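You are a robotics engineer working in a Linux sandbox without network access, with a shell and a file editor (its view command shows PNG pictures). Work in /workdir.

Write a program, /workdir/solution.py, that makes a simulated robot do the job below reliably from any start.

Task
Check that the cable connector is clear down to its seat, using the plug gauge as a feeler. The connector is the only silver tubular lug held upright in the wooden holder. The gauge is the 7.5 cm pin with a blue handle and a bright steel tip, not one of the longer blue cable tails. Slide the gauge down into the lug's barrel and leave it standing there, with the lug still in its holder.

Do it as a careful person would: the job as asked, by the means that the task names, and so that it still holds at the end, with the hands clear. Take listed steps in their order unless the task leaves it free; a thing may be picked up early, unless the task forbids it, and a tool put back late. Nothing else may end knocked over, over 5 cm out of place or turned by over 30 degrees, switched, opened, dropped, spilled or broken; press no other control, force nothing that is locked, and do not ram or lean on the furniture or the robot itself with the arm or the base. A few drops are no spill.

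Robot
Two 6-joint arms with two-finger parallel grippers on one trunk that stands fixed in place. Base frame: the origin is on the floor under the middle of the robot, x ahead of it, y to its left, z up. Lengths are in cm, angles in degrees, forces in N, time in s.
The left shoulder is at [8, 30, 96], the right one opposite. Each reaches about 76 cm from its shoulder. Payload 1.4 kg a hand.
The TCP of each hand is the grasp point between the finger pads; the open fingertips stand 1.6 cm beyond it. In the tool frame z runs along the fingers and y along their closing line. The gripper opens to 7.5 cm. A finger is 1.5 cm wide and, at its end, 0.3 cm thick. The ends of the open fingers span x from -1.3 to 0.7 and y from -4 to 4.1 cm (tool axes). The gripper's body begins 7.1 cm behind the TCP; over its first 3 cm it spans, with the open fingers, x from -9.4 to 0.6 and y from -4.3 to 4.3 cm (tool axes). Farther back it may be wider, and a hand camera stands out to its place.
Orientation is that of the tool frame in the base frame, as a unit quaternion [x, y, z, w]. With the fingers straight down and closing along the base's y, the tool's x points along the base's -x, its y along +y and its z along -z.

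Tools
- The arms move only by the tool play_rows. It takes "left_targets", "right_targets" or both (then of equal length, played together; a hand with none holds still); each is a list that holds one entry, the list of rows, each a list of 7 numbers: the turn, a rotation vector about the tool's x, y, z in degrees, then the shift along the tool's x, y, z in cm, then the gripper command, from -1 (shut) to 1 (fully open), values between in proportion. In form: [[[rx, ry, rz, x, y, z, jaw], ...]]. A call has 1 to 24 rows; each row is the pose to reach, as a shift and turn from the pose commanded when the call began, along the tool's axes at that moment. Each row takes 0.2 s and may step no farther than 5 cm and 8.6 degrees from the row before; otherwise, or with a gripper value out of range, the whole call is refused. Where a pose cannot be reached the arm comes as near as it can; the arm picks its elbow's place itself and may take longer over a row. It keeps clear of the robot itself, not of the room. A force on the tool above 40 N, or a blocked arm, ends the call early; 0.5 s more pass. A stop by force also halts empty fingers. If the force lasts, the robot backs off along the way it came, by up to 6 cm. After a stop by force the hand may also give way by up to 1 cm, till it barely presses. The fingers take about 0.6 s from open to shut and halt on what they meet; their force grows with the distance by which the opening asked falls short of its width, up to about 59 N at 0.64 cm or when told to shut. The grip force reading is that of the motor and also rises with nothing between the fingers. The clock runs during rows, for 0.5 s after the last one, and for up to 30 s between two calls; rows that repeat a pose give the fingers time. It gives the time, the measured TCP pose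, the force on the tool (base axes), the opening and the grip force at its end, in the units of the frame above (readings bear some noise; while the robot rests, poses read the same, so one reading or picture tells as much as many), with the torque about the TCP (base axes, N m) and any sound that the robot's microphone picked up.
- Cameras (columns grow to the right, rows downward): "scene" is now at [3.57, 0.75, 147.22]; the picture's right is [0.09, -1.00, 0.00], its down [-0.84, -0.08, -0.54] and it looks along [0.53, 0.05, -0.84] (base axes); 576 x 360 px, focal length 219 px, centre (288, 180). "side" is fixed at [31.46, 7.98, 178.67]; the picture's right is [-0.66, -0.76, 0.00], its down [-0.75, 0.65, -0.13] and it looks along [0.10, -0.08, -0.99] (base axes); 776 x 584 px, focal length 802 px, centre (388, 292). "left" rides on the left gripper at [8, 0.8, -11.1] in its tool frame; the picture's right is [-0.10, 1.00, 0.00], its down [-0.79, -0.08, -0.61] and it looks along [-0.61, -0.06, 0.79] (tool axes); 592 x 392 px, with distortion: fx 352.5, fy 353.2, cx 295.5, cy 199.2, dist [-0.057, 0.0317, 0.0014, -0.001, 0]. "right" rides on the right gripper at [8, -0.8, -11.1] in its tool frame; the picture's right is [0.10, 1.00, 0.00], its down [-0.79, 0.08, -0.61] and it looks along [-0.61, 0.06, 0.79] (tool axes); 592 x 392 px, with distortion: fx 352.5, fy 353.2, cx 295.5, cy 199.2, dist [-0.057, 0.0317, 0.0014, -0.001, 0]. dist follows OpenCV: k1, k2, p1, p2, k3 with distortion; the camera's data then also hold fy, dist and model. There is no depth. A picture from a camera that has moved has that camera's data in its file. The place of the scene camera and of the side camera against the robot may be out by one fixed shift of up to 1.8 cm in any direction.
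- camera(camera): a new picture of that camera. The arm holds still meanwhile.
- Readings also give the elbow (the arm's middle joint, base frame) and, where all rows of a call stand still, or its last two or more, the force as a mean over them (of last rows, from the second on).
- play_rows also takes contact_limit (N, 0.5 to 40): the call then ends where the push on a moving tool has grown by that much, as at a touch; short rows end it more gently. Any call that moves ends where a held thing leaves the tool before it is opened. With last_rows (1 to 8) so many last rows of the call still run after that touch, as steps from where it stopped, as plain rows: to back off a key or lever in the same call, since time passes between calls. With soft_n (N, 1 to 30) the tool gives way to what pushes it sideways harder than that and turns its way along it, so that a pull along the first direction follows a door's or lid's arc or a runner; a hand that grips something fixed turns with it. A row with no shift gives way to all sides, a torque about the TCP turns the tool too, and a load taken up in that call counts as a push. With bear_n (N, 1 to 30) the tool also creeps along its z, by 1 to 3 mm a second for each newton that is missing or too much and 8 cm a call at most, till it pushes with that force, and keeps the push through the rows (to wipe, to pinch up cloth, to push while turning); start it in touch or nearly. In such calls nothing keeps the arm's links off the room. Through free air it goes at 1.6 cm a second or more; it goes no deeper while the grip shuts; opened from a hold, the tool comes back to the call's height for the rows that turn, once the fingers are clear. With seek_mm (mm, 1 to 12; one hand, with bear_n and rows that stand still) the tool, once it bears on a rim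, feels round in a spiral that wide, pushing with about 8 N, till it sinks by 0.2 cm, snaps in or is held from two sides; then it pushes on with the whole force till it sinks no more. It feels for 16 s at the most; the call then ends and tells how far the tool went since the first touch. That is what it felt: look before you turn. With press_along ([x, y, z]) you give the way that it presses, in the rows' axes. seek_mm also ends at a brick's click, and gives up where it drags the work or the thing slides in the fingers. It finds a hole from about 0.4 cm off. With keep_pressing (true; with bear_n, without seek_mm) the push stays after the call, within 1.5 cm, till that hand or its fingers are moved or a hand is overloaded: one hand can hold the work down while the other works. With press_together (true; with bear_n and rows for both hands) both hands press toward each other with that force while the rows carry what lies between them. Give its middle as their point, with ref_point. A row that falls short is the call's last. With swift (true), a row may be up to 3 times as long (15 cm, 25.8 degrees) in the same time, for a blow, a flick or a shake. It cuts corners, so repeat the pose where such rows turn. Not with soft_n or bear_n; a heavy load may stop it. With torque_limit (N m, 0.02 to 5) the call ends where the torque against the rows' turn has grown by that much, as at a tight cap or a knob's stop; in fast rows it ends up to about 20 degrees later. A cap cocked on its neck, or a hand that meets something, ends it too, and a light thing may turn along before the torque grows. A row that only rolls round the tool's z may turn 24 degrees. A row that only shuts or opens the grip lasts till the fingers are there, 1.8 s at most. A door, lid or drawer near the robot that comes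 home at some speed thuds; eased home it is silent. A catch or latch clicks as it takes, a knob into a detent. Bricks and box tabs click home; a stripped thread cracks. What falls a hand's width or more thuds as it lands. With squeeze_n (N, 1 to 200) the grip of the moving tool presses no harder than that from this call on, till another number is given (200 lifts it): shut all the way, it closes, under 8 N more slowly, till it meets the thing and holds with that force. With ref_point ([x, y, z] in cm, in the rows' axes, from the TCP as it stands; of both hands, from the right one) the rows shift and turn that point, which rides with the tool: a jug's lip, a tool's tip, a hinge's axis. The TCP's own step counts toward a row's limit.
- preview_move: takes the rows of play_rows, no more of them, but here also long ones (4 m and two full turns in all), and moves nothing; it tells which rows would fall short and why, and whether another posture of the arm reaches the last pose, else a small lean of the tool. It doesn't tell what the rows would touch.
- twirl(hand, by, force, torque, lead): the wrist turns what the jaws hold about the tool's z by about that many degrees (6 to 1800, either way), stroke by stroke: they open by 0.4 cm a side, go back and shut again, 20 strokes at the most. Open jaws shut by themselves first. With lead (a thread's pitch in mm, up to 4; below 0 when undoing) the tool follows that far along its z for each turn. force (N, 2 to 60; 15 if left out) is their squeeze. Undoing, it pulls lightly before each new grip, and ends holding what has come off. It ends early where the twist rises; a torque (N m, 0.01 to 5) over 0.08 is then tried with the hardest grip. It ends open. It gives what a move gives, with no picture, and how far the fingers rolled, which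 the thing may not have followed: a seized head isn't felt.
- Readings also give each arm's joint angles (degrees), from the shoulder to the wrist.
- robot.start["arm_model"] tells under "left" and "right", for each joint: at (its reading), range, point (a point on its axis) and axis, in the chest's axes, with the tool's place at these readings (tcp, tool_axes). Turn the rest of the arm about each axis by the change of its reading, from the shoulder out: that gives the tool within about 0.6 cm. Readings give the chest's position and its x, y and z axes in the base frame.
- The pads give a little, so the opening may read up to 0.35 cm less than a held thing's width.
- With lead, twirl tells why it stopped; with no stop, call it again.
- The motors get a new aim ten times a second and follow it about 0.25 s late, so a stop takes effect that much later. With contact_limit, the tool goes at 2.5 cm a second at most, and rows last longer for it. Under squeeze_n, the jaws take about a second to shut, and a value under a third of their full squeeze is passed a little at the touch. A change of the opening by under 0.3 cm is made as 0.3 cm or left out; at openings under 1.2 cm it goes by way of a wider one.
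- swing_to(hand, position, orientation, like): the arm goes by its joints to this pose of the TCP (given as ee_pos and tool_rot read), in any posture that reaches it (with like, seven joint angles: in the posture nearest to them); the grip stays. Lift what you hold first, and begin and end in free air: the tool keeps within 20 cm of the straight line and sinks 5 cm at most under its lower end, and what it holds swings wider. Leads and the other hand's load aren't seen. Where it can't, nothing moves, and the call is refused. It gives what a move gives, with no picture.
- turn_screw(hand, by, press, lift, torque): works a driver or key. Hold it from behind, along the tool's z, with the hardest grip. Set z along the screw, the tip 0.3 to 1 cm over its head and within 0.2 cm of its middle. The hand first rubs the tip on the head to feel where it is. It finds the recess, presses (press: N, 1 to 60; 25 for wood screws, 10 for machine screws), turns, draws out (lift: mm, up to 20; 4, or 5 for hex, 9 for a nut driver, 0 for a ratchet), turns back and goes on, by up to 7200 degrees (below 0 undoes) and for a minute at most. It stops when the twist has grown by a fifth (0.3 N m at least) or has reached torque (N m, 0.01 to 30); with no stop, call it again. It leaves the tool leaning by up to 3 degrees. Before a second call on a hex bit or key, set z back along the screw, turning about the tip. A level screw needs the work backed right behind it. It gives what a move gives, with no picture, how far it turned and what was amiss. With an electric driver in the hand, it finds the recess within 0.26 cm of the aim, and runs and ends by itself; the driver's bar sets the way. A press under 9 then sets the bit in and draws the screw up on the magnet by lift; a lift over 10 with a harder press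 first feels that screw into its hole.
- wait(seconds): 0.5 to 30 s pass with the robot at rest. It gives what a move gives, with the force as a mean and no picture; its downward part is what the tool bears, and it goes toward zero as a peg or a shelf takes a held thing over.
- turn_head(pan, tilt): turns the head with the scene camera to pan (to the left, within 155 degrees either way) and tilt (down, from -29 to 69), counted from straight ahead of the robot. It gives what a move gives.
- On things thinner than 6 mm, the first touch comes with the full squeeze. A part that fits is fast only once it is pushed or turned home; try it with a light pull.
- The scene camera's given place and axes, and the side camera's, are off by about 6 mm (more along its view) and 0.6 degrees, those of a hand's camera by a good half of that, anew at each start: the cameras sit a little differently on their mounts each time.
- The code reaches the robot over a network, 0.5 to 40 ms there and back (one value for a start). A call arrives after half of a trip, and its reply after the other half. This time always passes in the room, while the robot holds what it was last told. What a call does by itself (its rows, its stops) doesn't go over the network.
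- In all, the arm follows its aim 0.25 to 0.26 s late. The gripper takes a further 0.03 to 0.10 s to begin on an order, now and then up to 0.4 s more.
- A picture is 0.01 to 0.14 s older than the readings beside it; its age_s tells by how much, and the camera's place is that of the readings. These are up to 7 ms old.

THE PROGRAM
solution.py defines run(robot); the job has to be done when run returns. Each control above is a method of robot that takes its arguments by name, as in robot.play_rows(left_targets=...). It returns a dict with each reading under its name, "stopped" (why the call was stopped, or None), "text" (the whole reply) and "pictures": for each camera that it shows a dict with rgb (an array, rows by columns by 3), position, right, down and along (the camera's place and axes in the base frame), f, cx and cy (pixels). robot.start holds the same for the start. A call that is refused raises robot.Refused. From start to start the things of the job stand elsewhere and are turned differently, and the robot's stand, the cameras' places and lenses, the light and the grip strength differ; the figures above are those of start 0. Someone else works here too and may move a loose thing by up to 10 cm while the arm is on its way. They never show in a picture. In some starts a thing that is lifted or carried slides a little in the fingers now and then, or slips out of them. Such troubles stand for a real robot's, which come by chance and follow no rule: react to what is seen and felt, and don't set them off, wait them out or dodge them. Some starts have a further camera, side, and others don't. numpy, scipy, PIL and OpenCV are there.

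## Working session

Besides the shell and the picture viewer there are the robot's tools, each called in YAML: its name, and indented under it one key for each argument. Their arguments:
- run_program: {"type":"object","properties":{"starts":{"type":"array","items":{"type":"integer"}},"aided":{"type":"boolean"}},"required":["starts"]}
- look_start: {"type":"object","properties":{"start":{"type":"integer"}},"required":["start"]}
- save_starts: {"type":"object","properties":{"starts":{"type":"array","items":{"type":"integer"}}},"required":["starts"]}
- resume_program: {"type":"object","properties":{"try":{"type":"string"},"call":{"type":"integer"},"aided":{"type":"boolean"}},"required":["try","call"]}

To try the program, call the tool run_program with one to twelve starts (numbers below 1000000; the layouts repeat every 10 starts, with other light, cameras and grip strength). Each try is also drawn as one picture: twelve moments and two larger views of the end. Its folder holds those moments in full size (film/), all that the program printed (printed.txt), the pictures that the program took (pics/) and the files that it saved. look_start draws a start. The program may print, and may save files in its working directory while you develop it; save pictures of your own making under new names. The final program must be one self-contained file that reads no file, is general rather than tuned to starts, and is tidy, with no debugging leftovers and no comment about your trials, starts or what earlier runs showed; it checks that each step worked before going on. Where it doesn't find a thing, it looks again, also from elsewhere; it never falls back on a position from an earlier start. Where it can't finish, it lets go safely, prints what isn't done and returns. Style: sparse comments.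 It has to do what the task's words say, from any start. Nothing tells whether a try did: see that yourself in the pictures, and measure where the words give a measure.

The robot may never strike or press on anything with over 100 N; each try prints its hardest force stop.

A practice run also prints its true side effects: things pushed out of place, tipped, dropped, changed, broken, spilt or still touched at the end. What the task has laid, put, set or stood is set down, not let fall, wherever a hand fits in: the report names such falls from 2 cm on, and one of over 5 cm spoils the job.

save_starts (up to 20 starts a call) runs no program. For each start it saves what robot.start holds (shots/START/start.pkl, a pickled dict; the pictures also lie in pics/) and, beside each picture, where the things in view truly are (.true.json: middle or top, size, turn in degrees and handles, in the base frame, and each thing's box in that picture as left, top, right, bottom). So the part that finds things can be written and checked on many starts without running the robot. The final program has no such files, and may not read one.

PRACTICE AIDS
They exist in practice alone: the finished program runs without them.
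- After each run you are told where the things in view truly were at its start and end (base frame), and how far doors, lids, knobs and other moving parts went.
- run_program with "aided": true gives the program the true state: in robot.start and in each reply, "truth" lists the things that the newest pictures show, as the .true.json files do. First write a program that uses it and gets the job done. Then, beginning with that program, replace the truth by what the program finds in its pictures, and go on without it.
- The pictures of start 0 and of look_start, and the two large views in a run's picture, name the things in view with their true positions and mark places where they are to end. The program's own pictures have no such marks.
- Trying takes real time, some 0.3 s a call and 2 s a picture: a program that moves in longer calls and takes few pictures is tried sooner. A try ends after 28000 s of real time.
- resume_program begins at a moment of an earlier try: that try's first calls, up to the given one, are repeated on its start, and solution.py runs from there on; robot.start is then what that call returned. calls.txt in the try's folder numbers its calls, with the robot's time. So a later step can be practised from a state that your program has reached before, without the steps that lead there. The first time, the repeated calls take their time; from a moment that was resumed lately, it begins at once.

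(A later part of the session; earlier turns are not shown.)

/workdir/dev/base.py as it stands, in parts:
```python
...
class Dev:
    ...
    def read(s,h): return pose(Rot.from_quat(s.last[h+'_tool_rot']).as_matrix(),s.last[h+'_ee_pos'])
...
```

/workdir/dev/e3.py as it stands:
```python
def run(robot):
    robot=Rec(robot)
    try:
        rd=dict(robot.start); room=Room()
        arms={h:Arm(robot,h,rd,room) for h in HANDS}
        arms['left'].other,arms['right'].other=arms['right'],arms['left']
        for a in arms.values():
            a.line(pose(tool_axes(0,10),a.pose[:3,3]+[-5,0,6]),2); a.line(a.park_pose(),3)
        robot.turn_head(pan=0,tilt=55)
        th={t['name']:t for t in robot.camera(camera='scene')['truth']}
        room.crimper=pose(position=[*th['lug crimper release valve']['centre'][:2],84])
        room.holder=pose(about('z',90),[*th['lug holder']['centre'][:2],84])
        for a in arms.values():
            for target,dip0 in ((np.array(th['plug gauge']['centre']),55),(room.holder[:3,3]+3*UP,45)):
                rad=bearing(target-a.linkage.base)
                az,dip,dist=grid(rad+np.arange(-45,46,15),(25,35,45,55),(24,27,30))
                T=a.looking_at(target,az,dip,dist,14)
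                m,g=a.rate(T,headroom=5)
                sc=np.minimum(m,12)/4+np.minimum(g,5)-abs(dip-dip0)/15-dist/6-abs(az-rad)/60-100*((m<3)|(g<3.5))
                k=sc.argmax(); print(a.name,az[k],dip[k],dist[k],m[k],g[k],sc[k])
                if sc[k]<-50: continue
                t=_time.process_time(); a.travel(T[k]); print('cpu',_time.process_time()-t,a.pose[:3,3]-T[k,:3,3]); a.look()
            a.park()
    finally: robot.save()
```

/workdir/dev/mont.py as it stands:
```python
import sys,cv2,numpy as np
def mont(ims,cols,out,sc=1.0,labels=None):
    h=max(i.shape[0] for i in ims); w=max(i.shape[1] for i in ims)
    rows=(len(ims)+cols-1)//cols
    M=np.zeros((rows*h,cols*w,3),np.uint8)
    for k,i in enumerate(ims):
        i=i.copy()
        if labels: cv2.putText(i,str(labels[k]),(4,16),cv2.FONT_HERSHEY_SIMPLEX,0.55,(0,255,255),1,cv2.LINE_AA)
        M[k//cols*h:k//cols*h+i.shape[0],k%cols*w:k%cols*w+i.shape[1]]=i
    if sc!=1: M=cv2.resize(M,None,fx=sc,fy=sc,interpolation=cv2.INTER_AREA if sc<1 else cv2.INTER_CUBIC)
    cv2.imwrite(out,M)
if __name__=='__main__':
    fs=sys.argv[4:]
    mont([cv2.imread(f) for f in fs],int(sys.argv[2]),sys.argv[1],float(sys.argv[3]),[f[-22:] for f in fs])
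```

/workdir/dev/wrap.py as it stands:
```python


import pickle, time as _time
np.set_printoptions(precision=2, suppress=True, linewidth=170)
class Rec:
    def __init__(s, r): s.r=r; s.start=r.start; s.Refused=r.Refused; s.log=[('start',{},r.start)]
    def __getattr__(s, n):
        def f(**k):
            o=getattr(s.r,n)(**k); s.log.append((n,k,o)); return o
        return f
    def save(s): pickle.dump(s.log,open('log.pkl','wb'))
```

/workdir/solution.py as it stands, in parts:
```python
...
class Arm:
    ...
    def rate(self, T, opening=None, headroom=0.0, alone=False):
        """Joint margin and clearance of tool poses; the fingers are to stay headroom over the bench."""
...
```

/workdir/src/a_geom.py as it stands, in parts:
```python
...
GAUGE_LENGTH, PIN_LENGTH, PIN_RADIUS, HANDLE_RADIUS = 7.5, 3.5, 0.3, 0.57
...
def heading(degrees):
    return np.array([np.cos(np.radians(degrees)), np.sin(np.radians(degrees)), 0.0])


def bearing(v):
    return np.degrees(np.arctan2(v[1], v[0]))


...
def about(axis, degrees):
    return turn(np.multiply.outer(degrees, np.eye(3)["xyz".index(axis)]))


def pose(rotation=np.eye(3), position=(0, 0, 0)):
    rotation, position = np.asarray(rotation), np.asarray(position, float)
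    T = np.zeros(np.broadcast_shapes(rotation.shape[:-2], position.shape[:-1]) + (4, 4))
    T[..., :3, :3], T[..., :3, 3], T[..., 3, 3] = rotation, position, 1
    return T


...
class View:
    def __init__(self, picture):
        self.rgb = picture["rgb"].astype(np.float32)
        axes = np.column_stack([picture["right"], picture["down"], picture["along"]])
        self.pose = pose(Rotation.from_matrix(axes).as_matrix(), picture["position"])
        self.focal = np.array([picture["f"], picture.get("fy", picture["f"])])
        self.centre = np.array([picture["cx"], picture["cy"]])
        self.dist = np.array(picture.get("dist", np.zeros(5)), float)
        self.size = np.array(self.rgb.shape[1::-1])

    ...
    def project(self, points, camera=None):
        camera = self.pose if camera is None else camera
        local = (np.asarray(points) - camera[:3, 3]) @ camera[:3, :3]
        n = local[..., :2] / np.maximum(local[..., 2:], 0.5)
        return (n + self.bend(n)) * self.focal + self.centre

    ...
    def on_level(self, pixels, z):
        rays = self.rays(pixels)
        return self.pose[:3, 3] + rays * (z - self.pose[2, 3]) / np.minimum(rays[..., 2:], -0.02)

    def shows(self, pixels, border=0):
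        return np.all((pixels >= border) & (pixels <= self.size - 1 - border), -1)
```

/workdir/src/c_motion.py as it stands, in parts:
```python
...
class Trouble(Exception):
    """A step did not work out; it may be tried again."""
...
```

run_program:
  starts: [0,3,5,9]
  aided: true

```text
start 0: the program crashed; ended at 7 s after 6 calls; force stops 0; side effects: none; picture: runs/004_start0/film.png
truly, at the start (base frame, cm): plug gauge middle [47.6, 13.1, 84.5], turned -152.0 degrees; first lug barrel top [52.0, -2.4, 88.7], turned -180.0 degrees; stripped tail middle [50.0, -22.4, 84.6], turned -90.0 degrees; stripped tail middle [55.0, -22.4, 84.6], turned -90.0 degrees; wire brush middle [55.0, 45.0, 86.0], turned -90.0 degrees; lug holder middle [52.0, -5.4, 85.5], turned -180.0 degrees; lug crimper pointer middle [68.0, 21.5, 91.5], turned to 0.0 degrees (shut 0.0, open 240.0); large aluminium cable lug middle [52.0, -2.4, 88.2], turned -180.0 degrees; sleeved joint middle [49.0, -65.0, 85.1], turned -90.0 degrees; sponge middle [77.0, -35.0, 85.6]; lug crimper release valve middle [64.4, -1.5, 91.4], turned to 90.0 degrees (shut 0.0, open 90.0); sleeved joint middle [55.0, -65.0, 85.1], turned -90.0 degrees; lug crimper pump lever middle [67.2, -8.5, 105.4], turned to -0.0 degrees (shut 0.0, open 32.0); lug top drawer middle [61.9, 55.0, 66.3], slid to 0.0 (shut 0.0, open 36.0); gland top drawer middle [61.9, 5.0, 66.3], slid to 0.0 (shut 0.0, open 36.0); lug crimper die middle [73.0, 4.8, 92.1], slid to 0.0 (shut 0.0, open 4.0)
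truly, at the end (base frame, cm): plug gauge middle [47.6, 13.1, 84.5], turned -152.0 degrees; first lug barrel top [52.0, -2.4, 88.7], turned -180.0 degrees; wire brush middle [55.0, 45.0, 86.0], turned -90.0 degrees; stripped tail middle [50.0, -22.4, 84.6], turned -90.0 degrees; sleeved joint middle [49.0, -65.0, 85.1], turned -90.0 degrees; stripped tail middle [55.0, -22.4, 84.6], turned -90.0 degrees; sleeved joint middle [55.0, -65.0, 85.1], turned -90.0 degrees; lug crimper pointer middle [68.0, 21.5, 91.5], turned to 0.0 degrees (shut 0.0, open 240.0)
truly, parts that move: lug crimper pointer turns from 0 (shut) to 240 (open) degrees: 0 at the start, 0 to 0 on the way, 0 at the end; lug crimper release valve turns from 0 (shut) to 90 (open) degrees: 90 at the start, 90 to 90 on the way, 90 at the end; lug crimper pump lever turns from 0 (shut) to 32 (open) degrees: -0 at the start, -0 to -0 on the way, -0 at the end; lug top drawer slides from 0 (shut) to 360 (open) mm: 0 at the start, 0 to 0 on the way, 0 at the end; gland top drawer slides from 0 (shut) to 360 (open) mm: 0 at the start, 0 to 0 on the way, 0 at the end; lug crimper die slides from 0 (shut) to 40 (open) mm: 0 at the start, 0 to 0 on the way, 0 at the end
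Traceback (most recent call last):
  File "solution.py", line 396, in run
    room.crimper=pose(position=[*th['lug crimper release valve']['centre'][:2],84])
                                 ~~^^^^^^^^^^^^^^^^^^^^^^^^^^^^^
KeyError: 'lug crimper release valve'

start 3: the program crashed; ended at 7 s after 6 calls; force stops 0; side effects: none; picture: runs/004_start3/film.png
truly, at the start (base frame, cm): plug gauge middle [45.3, 3.7, 84.5], turned 137.0 degrees; first lug barrel top [47.0, -26.0, 88.7], turned 180.0 degrees; lug holder middle [47.0, -29.0, 85.5], turned 180.0 degrees; large aluminium cable lug middle [47.0, -26.0, 88.2], turned 180.0 degrees; wire brush middle [50.0, 40.0, 86.0], turned -90.0 degrees; stripped tail middle [45.0, -46.0, 84.6], turned -90.0 degrees; stripped tail middle [50.0, -46.0, 84.6], turned -90.0 degrees; lug crimper release valve middle [59.4, -6.5, 91.4], turned to 90.0 degrees (shut 0.0, open 90.0); lug crimper pump lever middle [62.2, -13.5, 105.4], turned to -0.0 degrees (shut 0.0, open 32.0); sponge middle [72.0, -40.0, 85.6]; lug top drawer middle [56.9, 50.0, 66.3], slid to 0.0 (shut 0.0, open 36.0); sleeved joint middle [44.0, -70.0, 85.1], turned -90.0 degrees; sleeved joint middle [50.0, -70.0, 85.1], turned -90.0 degrees; gland top drawer middle [56.9, 0.0, 66.3], slid to 0.0 (shut 0.0, open 36.0); lug crimper die middle [68.0, -0.2, 92.1], slid to 0.0 (shut 0.0, open 4.0)
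truly, at the end (base frame, cm): plug gauge middle [45.3, 3.7, 84.5], turned 137.0 degrees; first lug barrel top [47.0, -26.0, 88.7], turned 180.0 degrees; stripped tail middle [45.0, -46.0, 84.6], turned -90.0 degrees; large aluminium cable lug middle [47.0, -26.0, 88.2], turned 180.0 degrees; lug holder middle [47.0, -29.0, 85.5], turned 180.0 degrees; wire brush middle [50.0, 40.0, 86.0], turned -90.0 degrees; stripped tail middle [50.0, -46.0, 84.6], turned -90.0 degrees; sleeved joint middle [44.0, -70.0, 85.1], turned -90.0 degrees; sleeved joint middle [50.0, -70.0, 85.1], turned -90.0 degrees; lug crimper pump lever middle [62.2, -13.5, 105.4], turned to -0.0 degrees (shut 0.0, open 32.0)
truly, parts that move: lug crimper release valve turns from 0 (shut) to 90 (open) degrees: 90 at the start, 90 to 90 on the way, 90 at the end; lug crimper pump lever turns from 0 (shut) to 32 (open) degrees: -0 at the start, -0 to -0 on the way, -0 at the end; lug top drawer slides from 0 (shut) to 360 (open) mm: 0 at the start, 0 to 0 on the way, 0 at the end; gland top drawer slides from 0 (shut) to 360 (open) mm: 0 at the start, 0 to 0 on the way, 0 at the end; lug crimper die slides from 0 (shut) to 40 (open) mm: 0 at the start, 0 to 0 on the way, 0 at the end
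Traceback (most recent call last):
  File "solution.py", line 396, in run
    room.crimper=pose(position=[*th['lug crimper release valve']['centre'][:2],84])
                                 ~~^^^^^^^^^^^^^^^^^^^^^^^^^^^^^
KeyError: 'lug crimper release valve'

start 5: the program crashed; ended at 7 s after 6 calls; force stops 0; side effects: none; picture: runs/004_start5/film.png
truly, at the start (base frame, cm): plug gauge middle [44.4, -5.4, 84.5], turned -91.0 degrees; first lug barrel top [53.4, -13.0, 88.7], turned -180.0 degrees; stripped tail middle [51.4, -33.0, 84.6], turned -90.0 degrees; wire brush middle [50.0, 40.0, 86.0], turned -90.0 degrees; stripped tail middle [56.4, -33.0, 84.6], turned -90.0 degrees; lug holder middle [53.4, -16.0, 85.5], turned -180.0 degrees; large aluminium cable lug middle [53.4, -13.0, 88.2], turned -180.0 degrees; lug crimper pointer middle [63.0, 16.5, 91.5], turned to 0.0 degrees (shut 0.0, open 240.0); lug crimper release valve middle [59.4, -6.5, 91.4], turned to 90.0 degrees (shut 0.0, open 90.0); lug crimper pump lever middle [62.2, -13.5, 105.4], turned to -0.0 degrees (shut 0.0, open 32.0); sponge middle [72.0, -40.0, 85.6]; lug top drawer middle [56.9, 50.0, 66.3], slid to 0.0 (shut 0.0, open 36.0); sleeved joint middle [44.0, -70.0, 85.1], turned -90.0 degrees; gland top drawer middle [56.9, 0.0, 66.3], slid to 0.0 (shut 0.0, open 36.0); lug crimper die middle [68.0, -0.2, 92.1], slid to 0.0 (shut 0.0, open 4.0); sleeved joint middle [50.0, -70.0, 85.1], turned -90.0 degrees
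truly, at the end (base frame, cm): plug gauge middle [44.4, -5.4, 84.5], turned -91.0 degrees; first lug barrel top [53.4, -13.0, 88.7], turned -180.0 degrees; wire brush middle [50.0, 40.0, 86.0], turned -90.0 degrees; stripped tail middle [51.4, -33.0, 84.6], turned -90.0 degrees; stripped tail middle [56.4, -33.0, 84.6], turned -90.0 degrees; lug holder middle [53.4, -16.0, 85.5], turned -180.0 degrees; sleeved joint middle [44.0, -70.0, 85.1], turned -90.0 degrees; large aluminium cable lug middle [53.4, -13.0, 88.2], turned -180.0 degrees; sleeved joint middle [50.0, -70.0, 85.1], turned -90.0 degrees; lug crimper pump lever middle [62.2, -13.5, 105.4], turned to -0.0 degrees (shut 0.0, open 32.0); lug crimper pointer middle [63.0, 16.5, 91.5], turned to 0.0 degrees (shut 0.0, open 240.0); sponge middle [72.0, -40.0, 85.6]
truly, parts that move: lug crimper pointer turns from 0 (shut) to 240 (open) degrees: 0 at the start, 0 to 0 on the way, 0 at the end; lug crimper release valve turns from 0 (shut) to 90 (open) degrees: 90 at the start, 90 to 90 on the way, 90 at the end; lug crimper pump lever turns from 0 (shut) to 32 (open) degrees: -0 at the start, -0 to -0 on the way, -0 at the end; lug top drawer slides from 0 (shut) to 360 (open) mm: 0 at the start, 0 to 0 on the way, 0 at the end; gland top drawer slides from 0 (shut) to 360 (open) mm: 0 at the start, 0 to 0 on the way, 0 at the end; lug crimper die slides from 0 (shut) to 40 (open) mm: 0 at the start, 0 to 0 on the way, 0 at the end
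Traceback (most recent call last):
  File "solution.py", line 396, in run
    room.crimper=pose(position=[*th['lug crimper release valve']['centre'][:2],84])
                                 ~~^^^^^^^^^^^^^^^^^^^^^^^^^^^^^
KeyError: 'lug crimper release valve'

start 9: the program crashed; ended at 7 s after 6 calls; force stops 0; side effects: none; picture: runs/004_start9/film.png
truly, at the start (base frame, cm): plug gauge middle [62.8, 4.4, 84.5], turned -176.0 degrees; first lug barrel top [62.0, -5.1, 88.7], turned -180.0 degrees; stripped tail middle [60.0, -25.1, 84.6], turned -90.0 degrees; stripped tail middle [65.0, -25.1, 84.6], turned -90.0 degrees; wire brush middle [65.0, 40.0, 86.0], turned -90.0 degrees; lug holder middle [62.0, -8.1, 85.5], turned -180.0 degrees; large aluminium cable lug middle [62.0, -5.1, 88.2], turned -180.0 degrees; lug crimper pointer middle [78.0, 16.5, 91.5], turned to 0.0 degrees (shut 0.0, open 240.0); lug crimper release valve middle [74.4, -6.5, 91.4], turned to 90.0 degrees (shut 0.0, open 90.0); lug top drawer middle [71.9, 50.0, 66.3], slid to 0.0 (shut 0.0, open 36.0); lug crimper pump lever middle [77.2, -13.5, 105.4], turned to -0.0 degrees (shut 0.0, open 32.0)
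truly, at the end (base frame, cm): plug gauge middle [62.8, 4.4, 84.5], turned -176.0 degrees; first lug barrel top [62.0, -5.1, 88.7], turned -180.0 degrees; stripped tail middle [60.0, -25.1, 84.6], turned -90.0 degrees; wire brush middle [65.0, 40.0, 86.0], turned -90.0 degrees; stripped tail middle [65.0, -25.1, 84.6], turned -90.0 degrees
truly, parts that move: lug crimper pointer turns from 0 (shut) to 240 (open) degrees: 0 at the start, 0 to 0 on the way, 0 at the end; lug crimper release valve turns from 0 (shut) to 90 (open) degrees: 90 at the start, 90 to 90 on the way, 90 at the end; lug top drawer slides from 0 (shut) to 360 (open) mm: 0 at the start, 0 to 0 on the way, 0 at the end; lug crimper pump lever turns from 0 (shut) to 32 (open) degrees: -0 at the start, -0 to -0 on the way, -0 at the end
Traceback (most recent call last):
  File "solution.py", line 396, in run
    room.crimper=pose(position=[*th['lug crimper release valve']['centre'][:2],84])
                                 ~~^^^^^^^^^^^^^^^^^^^^^^^^^^^^^
KeyError: 'lug crimper release valve'
```

```bash
cd /workdir; python3 - <<'E'
import cv2,sys,glob
sys.path.insert(0,'dev')
from mont import mont
ims=[cv2.imread(sorted(glob.glob(f'runs/004_start{i}/pics/*scene.png'))[-1])[40:260,100:476] for i in (0,3,5,9)]
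mont(ims,2,'dev/m1.png',2.2)
E
```

```text
(no output)
```

View /workdir/dev/m1.png

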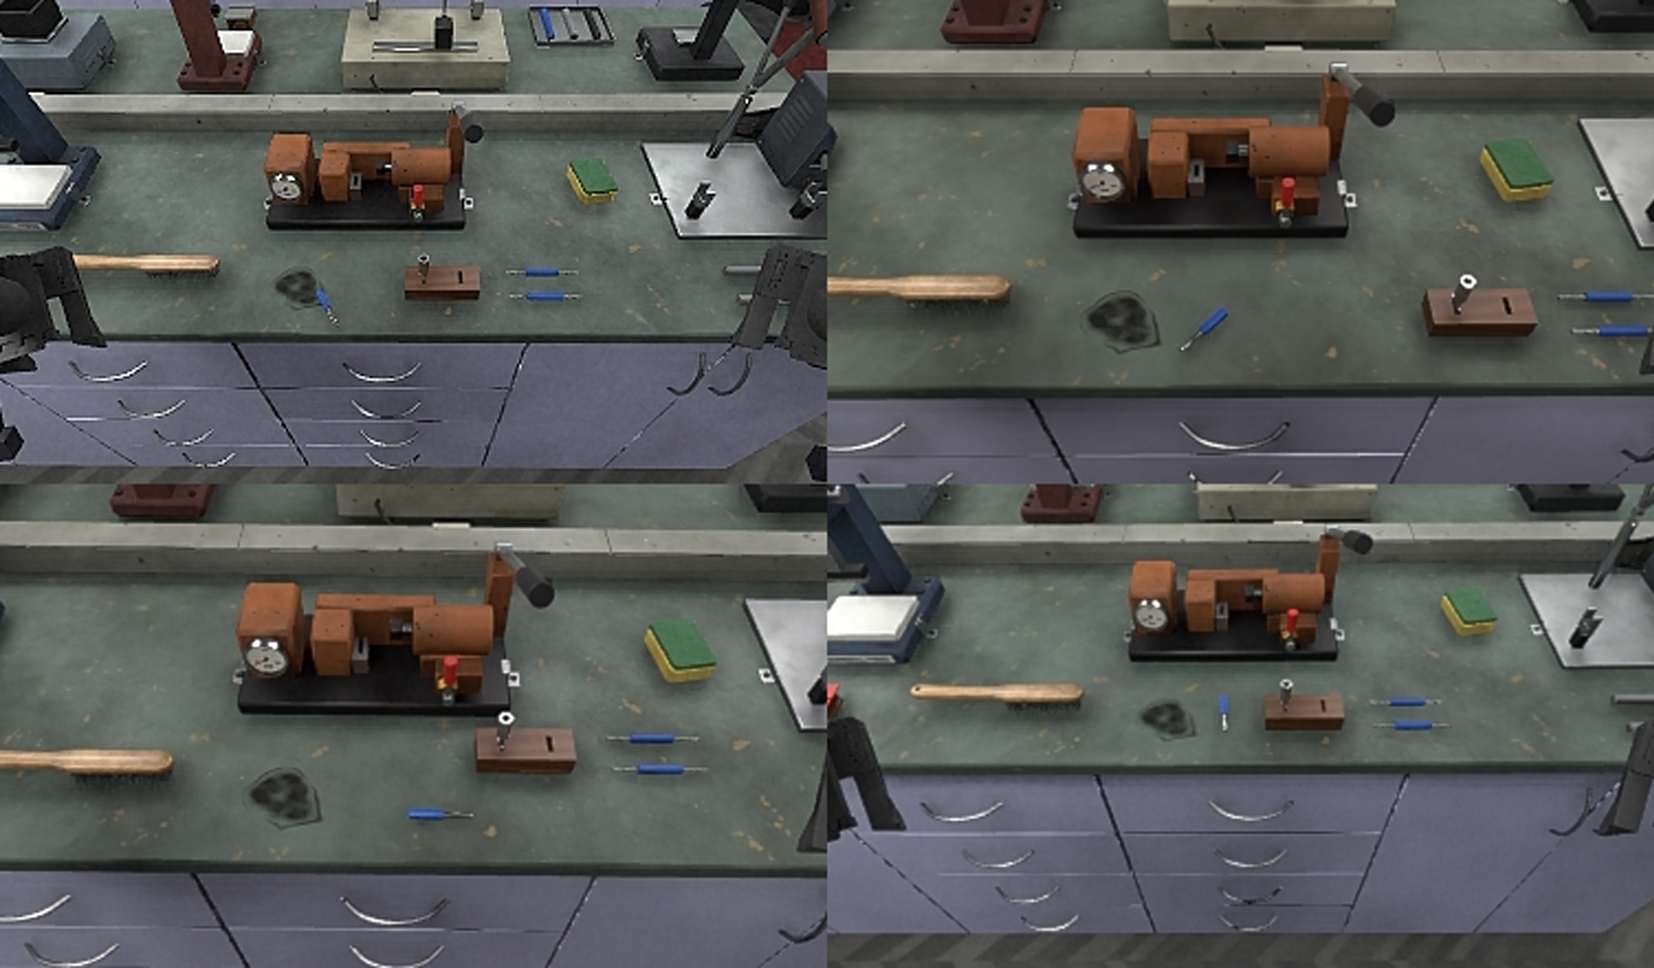

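```bash
cd /workdir; python3 - <<'E'
s=open('/workdir/src/a_geom.py').read()
s=s.replace('''        self.rgb = picture["rgb"].astype(np.float32)
''','''        rgb = picture["rgb"].astype(np.float32) + 4
        smooth = cv2.GaussianBlur(rgb, (0, 0), 0.8)
        red, green, blue = np.moveaxis(smooth / smooth.sum(-1, keepdims=True), -1, 0)
        self.rgb = np.log(cv2.GaussianBlur(rgb, (0, 0), 0.6))
        self.light = smooth.mean(-1)
        self.warm, self.blue = red - green, blue - np.maximum(red, green)
        self.red, self.green = red + blue - 2 * green, green - (red + blue) / 2
''')
s+='''

def sample(image, pixels):
    flat = np.asarray(pixels, np.float32).reshape(-1, 2)[:, ::-1].T
    layers = [ndimage.map_coordinates(layer, flat, order=1, mode="nearest")
              for layer in np.moveaxis(np.atleast_3d(image), -1, 0)]
    return np.stack(layers, -1).reshape(np.shape(pixels)[:-1] + image.shape[2:])


def blobs(mask, least):
    labels, _ = ndimage.label(mask, np.ones((3, 3)))
    found = [np.column_stack(index[::-1]) for index in ndimage.value_indices(labels, ignore_value=0).values()]
    return sorted((b for b in found if len(b) >= least), key=len, reverse=True)


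def footprint(points):
    """Middle, bearing, length and width of the rectangle with the same moments."""
    spread, axes = np.linalg.eigh(np.cov(points[:, :2].T))
    return points.mean(0), bearing(axes[:, 1]), *np.sqrt(12 * np.abs(spread[::-1]))
'''
open('/workdir/src/a_geom.py','w').write(s)
E
cat > src/b1_scene.py <<'E'


def within_reach(point):
    return 25 < point[0] < 85 and abs(point[1]) < 60


def spot_holder(view, bench):
    found = []
    for level in (0.015, 0.035):
        for blob in blobs(ndimage.binary_opening(view.warm > level), 80):
            points = view.on_level(blob, bench + 1.8)
            middle, yaw, length, width = footprint(points)
            misfit = abs(length - 13.2) / 2.5 + abs(width - 7) / 2.5
            if within_reach(middle) and misfit < 1.6 and np.median(sample(view.warm, blob)) < 0.2:
                (_, _), (a, b), angle = cv2.minAreaRect(points[:, :2].astype(np.float32))
                found.append((misfit, pose(about("z", angle + 90 * (a < b)), (*middle[:2], bench))))
    return min(found, key=lambda f: f[0])[1] if found else None


def spot_handles(view, bench):
    """Blue things on the bench that may be the gauge's handle, the likeliest first."""
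    found = []
    for blob in blobs(view.blue > 0.09, 8):
        strength = sample(view.blue, blob)
        core = blob[strength > max(0.09, 0.5 * strength.max())]
        if len(core) < 6 or strength.max() < 0.12:
            continue
        middle, _, length, width = footprint(view.on_level(core, bench + 0.6))
        if within_reach(middle) and 1.5 < length < 7.5 and width < 2.5:
            found.append((abs(length - (GAUGE_LENGTH - PIN_LENGTH)), middle))
    return [middle for _, middle in sorted(found, key=lambda f: f[0])]


class BenchMap:
    """The bare part of the bench top, and the bearing of its depth direction."""

    def __init__(self, view, bench):
        x, y = np.meshgrid(np.arange(25, 90, 0.5), np.arange(-60, 60, 0.5), indexing="ij")
        self.cells = np.stack([x, y, np.full_like(x, bench)], -1)
        pixels = view.project(self.cells)
        top = (sample(view.green, pixels) > 0.008) & (sample(view.warm, pixels) < 0) & view.shows(pixels)
        if top.sum() < 2000:
            raise Trouble("the bench top is not in view")
        light = sample(view.light, pixels)
        top &= np.abs(np.log(light / np.median(light[top]))) < 0.45
        for speck in blobs(~top, 1):
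            top[speck[:, 1], speck[:, 0]] = len(speck) < 25
        self.bare = ndimage.binary_opening(top, iterations=2)
        edge = x[self.bare.argmax(0), 0][60:180]
        self.yaw = -np.degrees(np.arctan(np.median(edge[60:] - edge[:60]) / 30))

    def spots(self, room_needed, ignoring):
        bare = self.bare.copy()
        beyond_edge = np.cumsum(bare, 0) == 0
        bare |= (np.linalg.norm(self.cells - ignoring, axis=-1) < 5.5) & ~beyond_edge
        room = ndimage.distance_transform_edt(np.pad(bare, 1))[1:-1, 1:-1] / 2
        keep = np.zeros_like(bare)
        keep[::3, ::6] = True
        keep &= room > room_needed
        return self.cells[keep], room[keep]


def spot_crimper(view, bench, yaw):
    """The crimper's frame lies under the red handle of its valve."""
    body = ndimage.binary_opening(view.warm > 0.11)
    beside = cv2.blur(body.astype(np.float32), (41, 41))
    score = np.where(beside > 0.12, view.red, 0)
    peak = np.array(np.unravel_index(score.argmax(), score.shape)[::-1])
    if score.max() < 0.18:
        return None
    handle = min(blobs(score > 0.7 * score.max(), 1), key=lambda b: np.abs(b - peak).sum(1).min())
    return pose(about("z", yaw), (*view.on_level(handle.mean(0), bench + 9.4)[:2], bench))
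E
cat > dev/lib.py <<'E'
import glob,pickle,sys,json
for f in sorted(glob.glob('/workdir/src/*.py')): exec(compile(open(f).read(),f,'exec'))
sys.path.insert(0,'/workdir/dev'); from mont import mont
np.set_printoptions(precision=2, suppress=True, linewidth=170)
def truth(i):
    T={}
    for j in (i%10,i%10+10):
      for f in glob.glob(f'/workdir/shots/{j}/pics/*.true.json'):
        for o in json.load(open(f))['things']: T[o['name']]=o
    return T
def load(d):
    log=pickle.load(open(d+'/log.pkl','rb')); acc={}; out=[]
    for n,k,o in log:
        acc={**acc,**o}; out.append((n,k,acc))
    return out
def startno(d): return int(d.rstrip('/').split('start')[-1])
E
cat > dev/t1.py <<'E'
exec(open('/workdir/dev/lib.py').read())
P=[(startno(d),load(d)[-1][2]['pictures']['scene']) for d in sorted(glob.glob('runs/004_*'))]
P+=[(i,pickle.load(open(f'shots/{i}/start.pkl','rb'))['pictures']['scene']) for i in range(20)]
ims=[]
for i,p in P:
    v=View(p); T=truth(i); H=spot_holder(v,84); g=spot_handles(v,84); M=BenchMap(v,84); C=spot_crimper(v,84,M.yaw)
    G=T['plug gauge']; hc=np.array(G['centre'])-1.75*heading(G['yaw'])
    print(i,'holder',None if H is None else ((H[:3,3]-T['lug holder']['centre'])[:2],round(bearing(H[:3,0]))),'g',len(g),(g[0]-hc)[:2] if g else None,'yaw',round(M.yaw,1),'valve',None if C is None else (C[:3,3]-T['lug crimper release valve']['centre'])[:2],np.round(v.red.max(),2))
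    ims.append(cv2.cvtColor(M.bare[::-1,::-1].astype(np.uint8)*255,cv2.COLOR_GRAY2BGR))
mont(ims,6,'dev/m1.png')
E
python3 dev/t1.py
```

```text
0 holder (array([0.41, 1.08]), 90) g 3 [0.8 1. ] yaw -0.0 valve [ 81.29 125.69] 0.56
3 holder (array([-0.12,  1.11]), 90) g 3 [-0.07  0.91] yaw 1.0 valve [-0.76  1.18] 0.51
5 holder (array([0.49, 2.19]), 88) g 3 [0.81 2.3 ] yaw -0.0 valve [0.38 2.24] 0.52
9 holder (array([ 0.73, -1.63]), 90) g 3 [ 1.25 -1.54] yaw 1.0 valve [ 0.85 -1.53] 0.49
0 holder (array([0.36, 1.04]), 88) g 3 [0.74 1.05] yaw -0.0 valve [-0.03  1.04] 0.52
1 holder (array([-1.03,  0.18]), 90) g 3 [-0.99  0.04] yaw -0.0 valve [ 77.79 124.01] 0.58
2 holder (array([-1.14, -1.66]), 90) g 3 [-1.04 -1.87] yaw -0.0 valve [ 75.86 119.66] 0.61
3 holder None g 3 [0.54 1.36] yaw -0.0 valve [-0.12  1.48] 0.54
4 holder (array([-0.62,  0.68]), 91) g 1 [-0.2   0.84] yaw -0.0 valve [ 82.26 126.66] 0.57
5 holder (array([1.47, 2.15]), 88) g 1 [1.58 2.11] yaw -0.0 valve [1.29 2.02] 0.54
6 holder (array([-1.56, -0.96]), 91) g 2 [ -0.07 -39.07] yaw 1.0 valve [-2.06 -0.86] 0.55
7 holder (array([-0.4 , -1.49]), 89) g 3 [-0.36 -1.21] yaw -0.0 valve [-0.6 -1.4] 0.54
8 holder (array([-0.08, -1.9 ]), 90) g 3 [ 0.16 -1.62] yaw 1.0 valve [ 81.61 124.43] 0.53
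9 holder (array([ 1.16, -1.74]), 89) g 3 [ 1.54 -1.59] yaw -0.0 valve [ 0.9  -1.44] 0.49
10 holder (array([0.71, 1.43]), 89) g 3 [1.12 1.6 ] yaw -0.0 valve [0.17 1.55] 0.51
11 holder (array([-2.71,  0.99]), 90) g 3 [-2.45  1.15] yaw -1.0 valve [ 81.19 128.87] 0.61
12 holder (array([-0.47,  1.53]), 88) g 3 [-0.09  1.39] yaw -1.0 valve [ 84.89 129.58] 0.61
13 holder None g 3 [ 1.46 -1.61] yaw -0.0 valve [ 0.83 -1.7 ] 0.49
14 holder (array([ 1.05, -1.78]), 90) g 1 [ 1.22 -1.61] yaw -0.0 valve [ 1.   -1.61] 0.53
15 holder (array([-0.52, -0.28]), 90) g 2 [-0.22 -0.2 ] yaw -0.0 valve [ 76.55 122.89] 0.57
16 holder (array([-0.01,  0.36]), 90) g 2 [  1.34 -37.93] yaw -0.0 valve [-0.34  0.66] 0.53
17 holder (array([-1.46,  0.07]), 90) g 3 [-1.55 -0.21] yaw -0.0 valve [ 74.94 121.65] 0.58
18 holder (array([1.74, 1.26]), 90) g 3 [1.97 1.36] yaw -0.0 valve [1.35 1.35] 0.52
19 holder (array([-2.02, -1.69]), 89) g 3 [-1.73 -1.64] yaw -0.0 valve [ 84.72 124.47] 0.52
```

View /workdir/dev/m1.png

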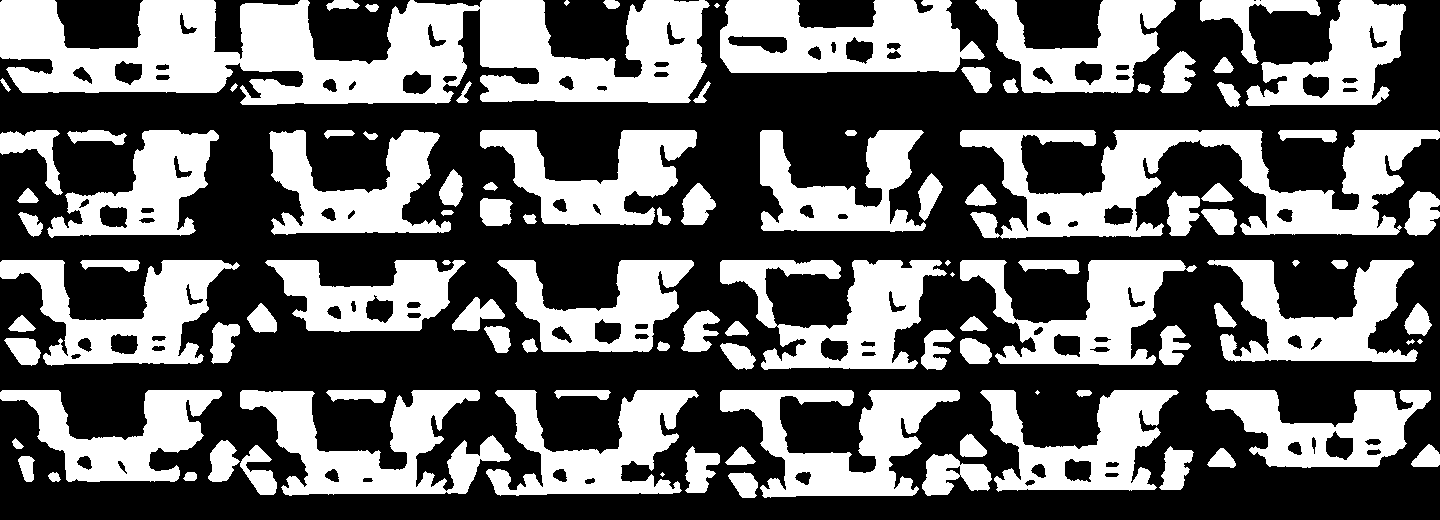

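```bash
cd /workdir; python3 - <<'E'
s=open('/workdir/src/b1_scene.py').read()
a=s.index('    body = ndimage.binary_opening(view.warm > 0.11)')
s=s[:a]+'''    body = np.zeros(view.warm.shape, np.float32)
    for blob in blobs(ndimage.binary_opening(view.warm > 0.11), 30):
        middle = view.on_level(blob.mean(0), bench + 9)
        body[blob[:, 1], blob[:, 0]] = middle[0] < 105 and abs(middle[1]) < 50
    score = np.where(cv2.blur(body, (41, 41)) > 0.12, view.red, 0)
    if score.max() < 0.25:
        return None
    handle = max(blobs(score > 0.7 * score.max(), 1), key=lambda b: sample(score, b).sum())
    return pose(about("z", yaw), (*view.on_level(handle.mean(0), bench + 9.4)[:2], bench))
'''
s=s.replace("top = (sample(view.green, pixels) > 0.008) & (sample(view.warm, pixels) < 0) & view.shows(pixels)","top = (np.abs(sample(view.green, pixels) - 0.044) < 0.036) & (sample(view.warm, pixels) < 0)\n        top &= view.shows(pixels)")
open('/workdir/src/b1_scene.py','w').write(s)
s=open('/workdir/dev/e3.py').read()
a=s.index("        th={"); b=s.index("        for a in arms.values():\n            for target")
s=s[:a]+'''        v=View(robot.camera(camera='scene')['pictures']['scene']); M=BenchMap(v,84)
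        room.crimper=spot_crimper(v,84,M.yaw); room.holder=spot_holder(v,84); g0=spot_handles(v,84)[0]
'''+s[b:]
s=s.replace("np.array(th['plug gauge']['centre'])","g0").replace("a.rate(T,headroom=5)","a.rate(T,headroom=9)").replace("(g<3.5)","(g<2.5)")
open('/workdir/dev/e3.py','w').write(s)
E
python3 dev/t1.py | awk '{print $1, $(NF-3), $(NF-2), $(NF-1), $NF}' | tr '\n' ';'; cat src/*.py dev/wrap.py dev/e3.py > solution.py
```

```text
0 valve [0.07 1.04] 0.56;3 valve [-0.76 1.18] 0.51;5 valve [0.38 2.24] 0.52;9 [ 0.85 -1.53] 0.49;0 valve [-0.03 1.04] 0.52;1 valve [-1.64 0.45] 0.58;2 valve [-1.74 -1.41] 0.61;3 valve [-0.12 1.48] 0.54;4 valve [-0.44 0.69] 0.57;5 valve [1.29 2.02] 0.54;6 valve [-2.06 -0.86] 0.55;7 valve [-0.6 -1.4] 0.54;8 valve [-0.21 -1.71] 0.53;9 [ 0.9 -1.44] 0.49;10 valve [0.17 1.55] 0.51;11 valve [-3.05 1.03] 0.61;12 valve [-0.78 1.45] 0.61;13 0.83 -1.7 ] 0.49;14 [ 1. -1.61] 0.53;15 valve [-1.03 -0.04] 0.57;16 valve [-0.34 0.66] 0.53;17 valve [-2.04 0.11] 0.58;18 valve [1.35 1.35] 0.52;19 valve [-2.31 -1.65] 0.52;
```

run_program:
  starts: [23,25,27,29]
  aided: true

```text
start 23: the program ran to its end; ended at 26 s after 16 calls; force stops 0; side effects: none; picture: runs/005_start23/film.png
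truly, at the start (base frame, cm): plug gauge middle [45.3, 3.7, 84.5], turned 137.0 degrees; first lug barrel top [47.0, -26.0, 88.7], turned 180.0 degrees; lug holder middle [47.0, -29.0, 85.5], turned 180.0 degrees; large aluminium cable lug middle [47.0, -26.0, 88.2], turned 180.0 degrees; wire brush middle [50.0, 40.0, 86.0], turned -90.0 degrees; stripped tail middle [45.0, -46.0, 84.6], turned -90.0 degrees; stripped tail middle [50.0, -46.0, 84.6], turned -90.0 degrees; lug crimper release valve middle [59.4, -6.5, 91.4], turned to 90.0 degrees (shut 0.0, open 90.0); lug crimper pump lever middle [62.2, -13.5, 105.4], turned to -0.0 degrees (shut 0.0, open 32.0); sponge middle [72.0, -40.0, 85.6]; lug top drawer middle [56.9, 50.0, 66.3], slid to 0.0 (shut 0.0, open 36.0); sleeved joint middle [44.0, -70.0, 85.1], turned -90.0 degrees; gland top drawer middle [56.9, 0.0, 66.3], slid to 0.0 (shut 0.0, open 36.0); sleeved joint middle [50.0, -70.0, 85.1], turned -90.0 degrees; lug crimper die middle [68.0, -0.2, 92.1], slid to 0.0 (shut 0.0, open 4.0)
truly, at the end (base frame, cm): plug gauge middle [45.3, 3.7, 84.5], turned 137.0 degrees; first lug barrel top [47.0, -26.0, 88.7], turned 180.0 degrees; stripped tail middle [45.0, -46.0, 84.6], turned -90.0 degrees; large aluminium cable lug middle [47.0, -26.0, 88.2], turned 180.0 degrees; wire brush middle [50.0, 40.0, 86.0], turned -90.0 degrees; lug holder middle [47.0, -29.0, 85.5], turned 180.0 degrees; stripped tail middle [50.0, -46.0, 84.6], turned -90.0 degrees; sleeved joint middle [44.0, -70.0, 85.1], turned -90.0 degrees; sleeved joint middle [50.0, -70.0, 85.1], turned -90.0 degrees; lug crimper pump lever middle [62.2, -13.5, 105.4], turned to -0.0 degrees (shut 0.0, open 32.0)
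truly, parts that move: lug crimper release valve turns from 0 (shut) to 90 (open) degrees: 90 at the start, 90 to 90 on the way, 90 at the end; lug crimper pump lever turns from 0 (shut) to 32 (open) degrees: -0 at the start, -0 to -0 on the way, -0 at the end; lug top drawer slides from 0 (shut) to 360 (open) mm: 0 at the start, 0 to 0 on the way, 0 at the end; gland top drawer slides from 0 (shut) to 360 (open) mm: 0 at the start, 0 to 0 on the way, 0 at the end; lug crimper die slides from 0 (shut) to 40 (open) mm: 0 at the start, 0 to 0 on the way, 0 at the end
left -36.82797789029031 55.0 27.0 11.540774739141682 5.038831595753092 3.3851936847854205
cpu 0.10708160499999997 [0.22 0.16 0.24]
left -56.857093020825296 25.0 30.0 12.880979928087832 4.534265347312041 1.2009320139787079
cpu 0.07693309299999995 [-0.16  0.28  0.37]
right 38.154932620894044 55.0 27.0 9.463922340444014 5.0388315957531065 2.8659805851110036
cpu 0.07628625200000005 [ 0.16 -0.15 -0.14]
right -0.6975398054017696 45.0 27.0 32.50796216405851 6.360754205082768 3.5
cpu 0.13856496799999984 [ 0.12  0.21 -0.08]

start 25: the program ran to its end; ended at 23 s after 16 calls; force stops 0; side effects: none; picture: runs/005_start25/film.png
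truly, at the start (base frame, cm): plug gauge middle [44.4, -5.4, 84.5], turned -91.0 degrees; first lug barrel top [53.4, -13.0, 88.7], turned -180.0 degrees; stripped tail middle [51.4, -33.0, 84.6], turned -90.0 degrees; wire brush middle [50.0, 40.0, 86.0], turned -90.0 degrees; stripped tail middle [56.4, -33.0, 84.6], turned -90.0 degrees; lug holder middle [53.4, -16.0, 85.5], turned -180.0 degrees; large aluminium cable lug middle [53.4, -13.0, 88.2], turned -180.0 degrees; lug crimper pointer middle [63.0, 16.5, 91.5], turned to 0.0 degrees (shut 0.0, open 240.0); lug crimper release valve middle [59.4, -6.5, 91.4], turned to 90.0 degrees (shut 0.0, open 90.0); lug crimper pump lever middle [62.2, -13.5, 105.4], turned to -0.0 degrees (shut 0.0, open 32.0); sponge middle [72.0, -40.0, 85.6]; lug top drawer middle [56.9, 50.0, 66.3], slid to 0.0 (shut 0.0, open 36.0); gland top drawer middle [56.9, 0.0, 66.3], slid to 0.0 (shut 0.0, open 36.0); lug crimper die middle [68.0, -0.2, 92.1], slid to 0.0 (shut 0.0, open 4.0)
truly, at the end (base frame, cm): plug gauge middle [44.4, -5.4, 84.5], turned -91.0 degrees; first lug barrel top [53.4, -13.0, 88.7], turned -180.0 degrees; wire brush middle [50.0, 40.0, 86.0], turned -90.0 degrees; stripped tail middle [51.4, -33.0, 84.6], turned -90.0 degrees; stripped tail middle [56.4, -33.0, 84.6], turned -90.0 degrees; lug holder middle [53.4, -16.0, 85.5], turned -180.0 degrees; large aluminium cable lug middle [53.4, -13.0, 88.2], turned -180.0 degrees; sleeved joint middle [44.0, -70.0, 85.1], turned -90.0 degrees; sleeved joint middle [50.0, -70.0, 85.1], turned -90.0 degrees; lug crimper pump lever middle [62.2, -13.5, 105.4], turned to -0.0 degrees (shut 0.0, open 32.0); lug crimper pointer middle [63.0, 16.5, 91.5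], turned to 0.0 degrees (shut 0.0, open 240.0); sponge middle [72.0, -40.0, 85.6]; lug crimper release valve middle [59.4, -6.5, 91.4], turned to 90.0 degrees (shut 0.0, open 90.0)
truly, parts that move: lug crimper pointer turns from 0 (shut) to 240 (open) degrees: 0 at the start, 0 to 0 on the way, 0 at the end; lug crimper release valve turns from 0 (shut) to 90 (open) degrees: 90 at the start, 90 to 90 on the way, 90 at the end; lug crimper pump lever turns from 0 (shut) to 32 (open) degrees: -0 at the start, -0 to -0 on the way, -0 at the end; lug top drawer slides from 0 (shut) to 360 (open) mm: 0 at the start, 0 to 0 on the way, 0 at the end; gland top drawer slides from 0 (shut) to 360 (open) mm: 0 at the start, 0 to 0 on the way, 0 at the end; lug crimper die slides from 0 (shut) to 40 (open) mm: 0 at the start, 0 to 0 on the way, 0 at the end
left -42.631561893462006 45.0 30.0 27.065105507410145 6.082074548642464 2.333333333333333
cpu 0.1017848950000001 [0.07 0.3  0.07]
left -45.43533220851977 25.0 30.0 27.482874646780544 4.5342653473120835 1.2009320139787505
cpu 0.06253900200000007 [-0.14  0.07  0.56]
right 34.580487398824 55.0 27.0 17.436419714226645 5.038831595753192 3.5
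cpu 0.09465530500000008 [-0.12 -0.18  0.31]
right 30.99976126709854 35.0 30.0 38.39255981864549 4.963318390992703 2.0466517243260363
cpu 0.2160218869999999 [-0.27  0.06  0.09]

start 27: the program ran to its end; ended at 24 s after 16 calls; force stops 0; side effects: none; picture: runs/005_start27/film.png
truly, at the start (base frame, cm): plug gauge middle [48.6, 15.5, 84.5], turned -26.0 degrees; first lug barrel top [52.9, -8.0, 88.7], turned -180.0 degrees; stripped tail middle [50.9, -28.0, 84.6], turned -90.0 degrees; wire brush middle [50.0, 45.0, 86.0], turned -90.0 degrees; stripped tail middle [55.9, -28.0, 84.6], turned -90.0 degrees; lug holder middle [52.9, -11.0, 85.5], turned -180.0 degrees; lug crimper pointer middle [63.0, 21.5, 91.5], turned to 0.0 degrees (shut 0.0, open 240.0); large aluminium cable lug middle [52.9, -8.0, 88.2], turned -180.0 degrees; sponge middle [72.0, -35.0, 85.6]; lug crimper release valve middle [59.4, -1.5, 91.4], turned to 90.0 degrees (shut 0.0, open 90.0); sleeved joint middle [44.0, -65.0, 85.1], turned -90.0 degrees; lug crimper pump lever middle [62.2, -8.5, 105.4], turned to -0.0 degrees (shut 0.0, open 32.0); sleeved joint middle [50.0, -65.0, 85.1], turned -90.0 degrees; lug top drawer middle [56.9, 55.0, 66.3], slid to 0.0 (shut 0.0, open 36.0); gland top drawer middle [56.9, 5.0, 66.3], slid to 0.0 (shut 0.0, open 36.0); lug crimper die middle [68.0, 4.8, 92.1], slid to 0.0 (shut 0.0, open 4.0)
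truly, at the end (base frame, cm): plug gauge middle [48.6, 15.5, 84.5], turned -26.0 degrees; first lug barrel top [52.9, -8.0, 88.7], turned -180.0 degrees; wire brush middle [50.0, 45.0, 86.0], turned -90.0 degrees; stripped tail middle [50.9, -28.0, 84.6], turned -90.0 degrees; sleeved joint middle [44.0, -65.0, 85.1], turned -90.0 degrees; stripped tail middle [55.9, -28.0, 84.6], turned -90.0 degrees; sleeved joint middle [50.0, -65.0, 85.1], turned -90.0 degrees; lug crimper pointer middle [63.0, 21.5, 91.5], turned to 0.0 degrees (shut 0.0, open 240.0); lug holder middle [52.9, -11.0, 85.5], turned -180.0 degrees; large aluminium cable lug middle [52.9, -8.0, 88.2], turned -180.0 degrees
truly, parts that move: lug crimper pointer turns from 0 (shut) to 240 (open) degrees: 0 at the start, 0 to 0 on the way, 0 at the end; lug crimper release valve turns from 0 (shut) to 90 (open) degrees: 90 at the start, 90 to 90 on the way, 90 at the end; lug crimper pump lever turns from 0 (shut) to 32 (open) degrees: -0 at the start, -0 to -0 on the way, -0 at the end; lug top drawer slides from 0 (shut) to 360 (open) mm: 0 at the start, 0 to 0 on the way, 0 at the end; gland top drawer slides from 0 (shut) to 360 (open) mm: 0 at the start, 0 to 0 on the way, 0 at the end; lug crimper die slides from 0 (shut) to 40 (open) mm: 0 at the start, 0 to 0 on the way, 0 at the end; cap cupboard left door turns from 0 (shut) to 105 (open) degrees: 0 at the start, 0 to 0 on the way, 0 at the end
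left -19.296379652174657 55.0 27.0 21.582532914388366 5.038831595753249 3.5
cpu 0.11494472499999997 [0.09 0.27 0.  ]
left -43.03017682131339 25.0 30.0 35.69192179238113 4.5342653473120835 1.2009320139787505
cpu 0.08454103999999996 [-0.11 -0.05  0.27]
right 50.17024152946353 35.0 30.0 24.72071610727486 4.276446052148541 0.9431127188152075
cpu 0.07449426600000009 [ 0.11 -0.28  0.09]
right 23.087011095635955 35.0 30.0 39.73159192020596 5.217549887373262 2.333333333333333
cpu 0.0779415189999999 [0.4  0.03 0.  ]

start 29: the program ran to its end; ended at 24 s after 16 calls; force stops 0; side effects: none; picture: runs/005_start29/film.png
truly, at the start (base frame, cm): plug gauge middle [62.8, 4.4, 84.5], turned -176.0 degrees; first lug barrel top [62.0, -5.1, 88.7], turned -180.0 degrees; stripped tail middle [60.0, -25.1, 84.6], turned -90.0 degrees; stripped tail middle [65.0, -25.1, 84.6], turned -90.0 degrees; wire brush middle [65.0, 40.0, 86.0], turned -90.0 degrees; lug holder middle [62.0, -8.1, 85.5], turned -180.0 degrees; large aluminium cable lug middle [62.0, -5.1, 88.2], turned -180.0 degrees; lug crimper pointer middle [78.0, 16.5, 91.5], turned to 0.0 degrees (shut 0.0, open 240.0); lug crimper release valve middle [74.4, -6.5, 91.4], turned to 90.0 degrees (shut 0.0, open 90.0); lug top drawer middle [71.9, 50.0, 66.3], slid to 0.0 (shut 0.0, open 36.0); lug crimper pump lever middle [77.2, -13.5, 105.4], turned to -0.0 degrees (shut 0.0, open 32.0)
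truly, at the end (base frame, cm): plug gauge middle [62.8, 4.4, 84.5], turned -176.0 degrees; first lug barrel top [62.0, -5.1, 88.7], turned -180.0 degrees; stripped tail middle [60.0, -25.1, 84.6], turned -90.0 degrees; wire brush middle [65.0, 40.0, 86.0], turned -90.0 degrees; stripped tail middle [65.0, -25.1, 84.6], turned -90.0 degrees
truly, parts that move: lug crimper pointer turns from 0 (shut) to 240 (open) degrees: 0 at the start, 0 to 0 on the way, 0 at the end; lug crimper release valve turns from 0 (shut) to 90 (open) degrees: 90 at the start, 90 to 90 on the way, 90 at the end; lug top drawer slides from 0 (shut) to 360 (open) mm: 0 at the start, 0 to 0 on the way, 0 at the end; lug crimper pump lever turns from 0 (shut) to 32 (open) degrees: -0 at the start, -0 to -0 on the way, -0 at the end; lug crimper die slides from 0 (shut) to 40 (open) mm: 0 at the start, 0 to 0 on the way, 0 at the end; gland top drawer slides from 0 (shut) to 360 (open) mm: 0 at the start, 0 to 0 on the way, 0 at the end
left -23.211009538702942 35.0 30.0 18.698617186089447 4.2764460521483985 0.9431127188150654
cpu 0.11116709000000002 [0.19 0.4  0.44]
left -34.32056684645529 25.0 30.0 25.316215873419385 4.534265347312098 1.2009320139787647
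cpu 0.0628042820000001 [ 0.27 -0.01 -0.34]
right 30.99542699017942 35.0 30.0 3.429348347732601 4.276446052148413 -1.1995501942517697
cpu 0.07712770999999985 [ 0.18 -0.05  0.95]
right 21.977306499292357 35.0 27.0 20.85945387080807 4.955716743095292 2.789050076428625
cpu 0.05425218499999995 [-0.04  0.32  0.06]
```

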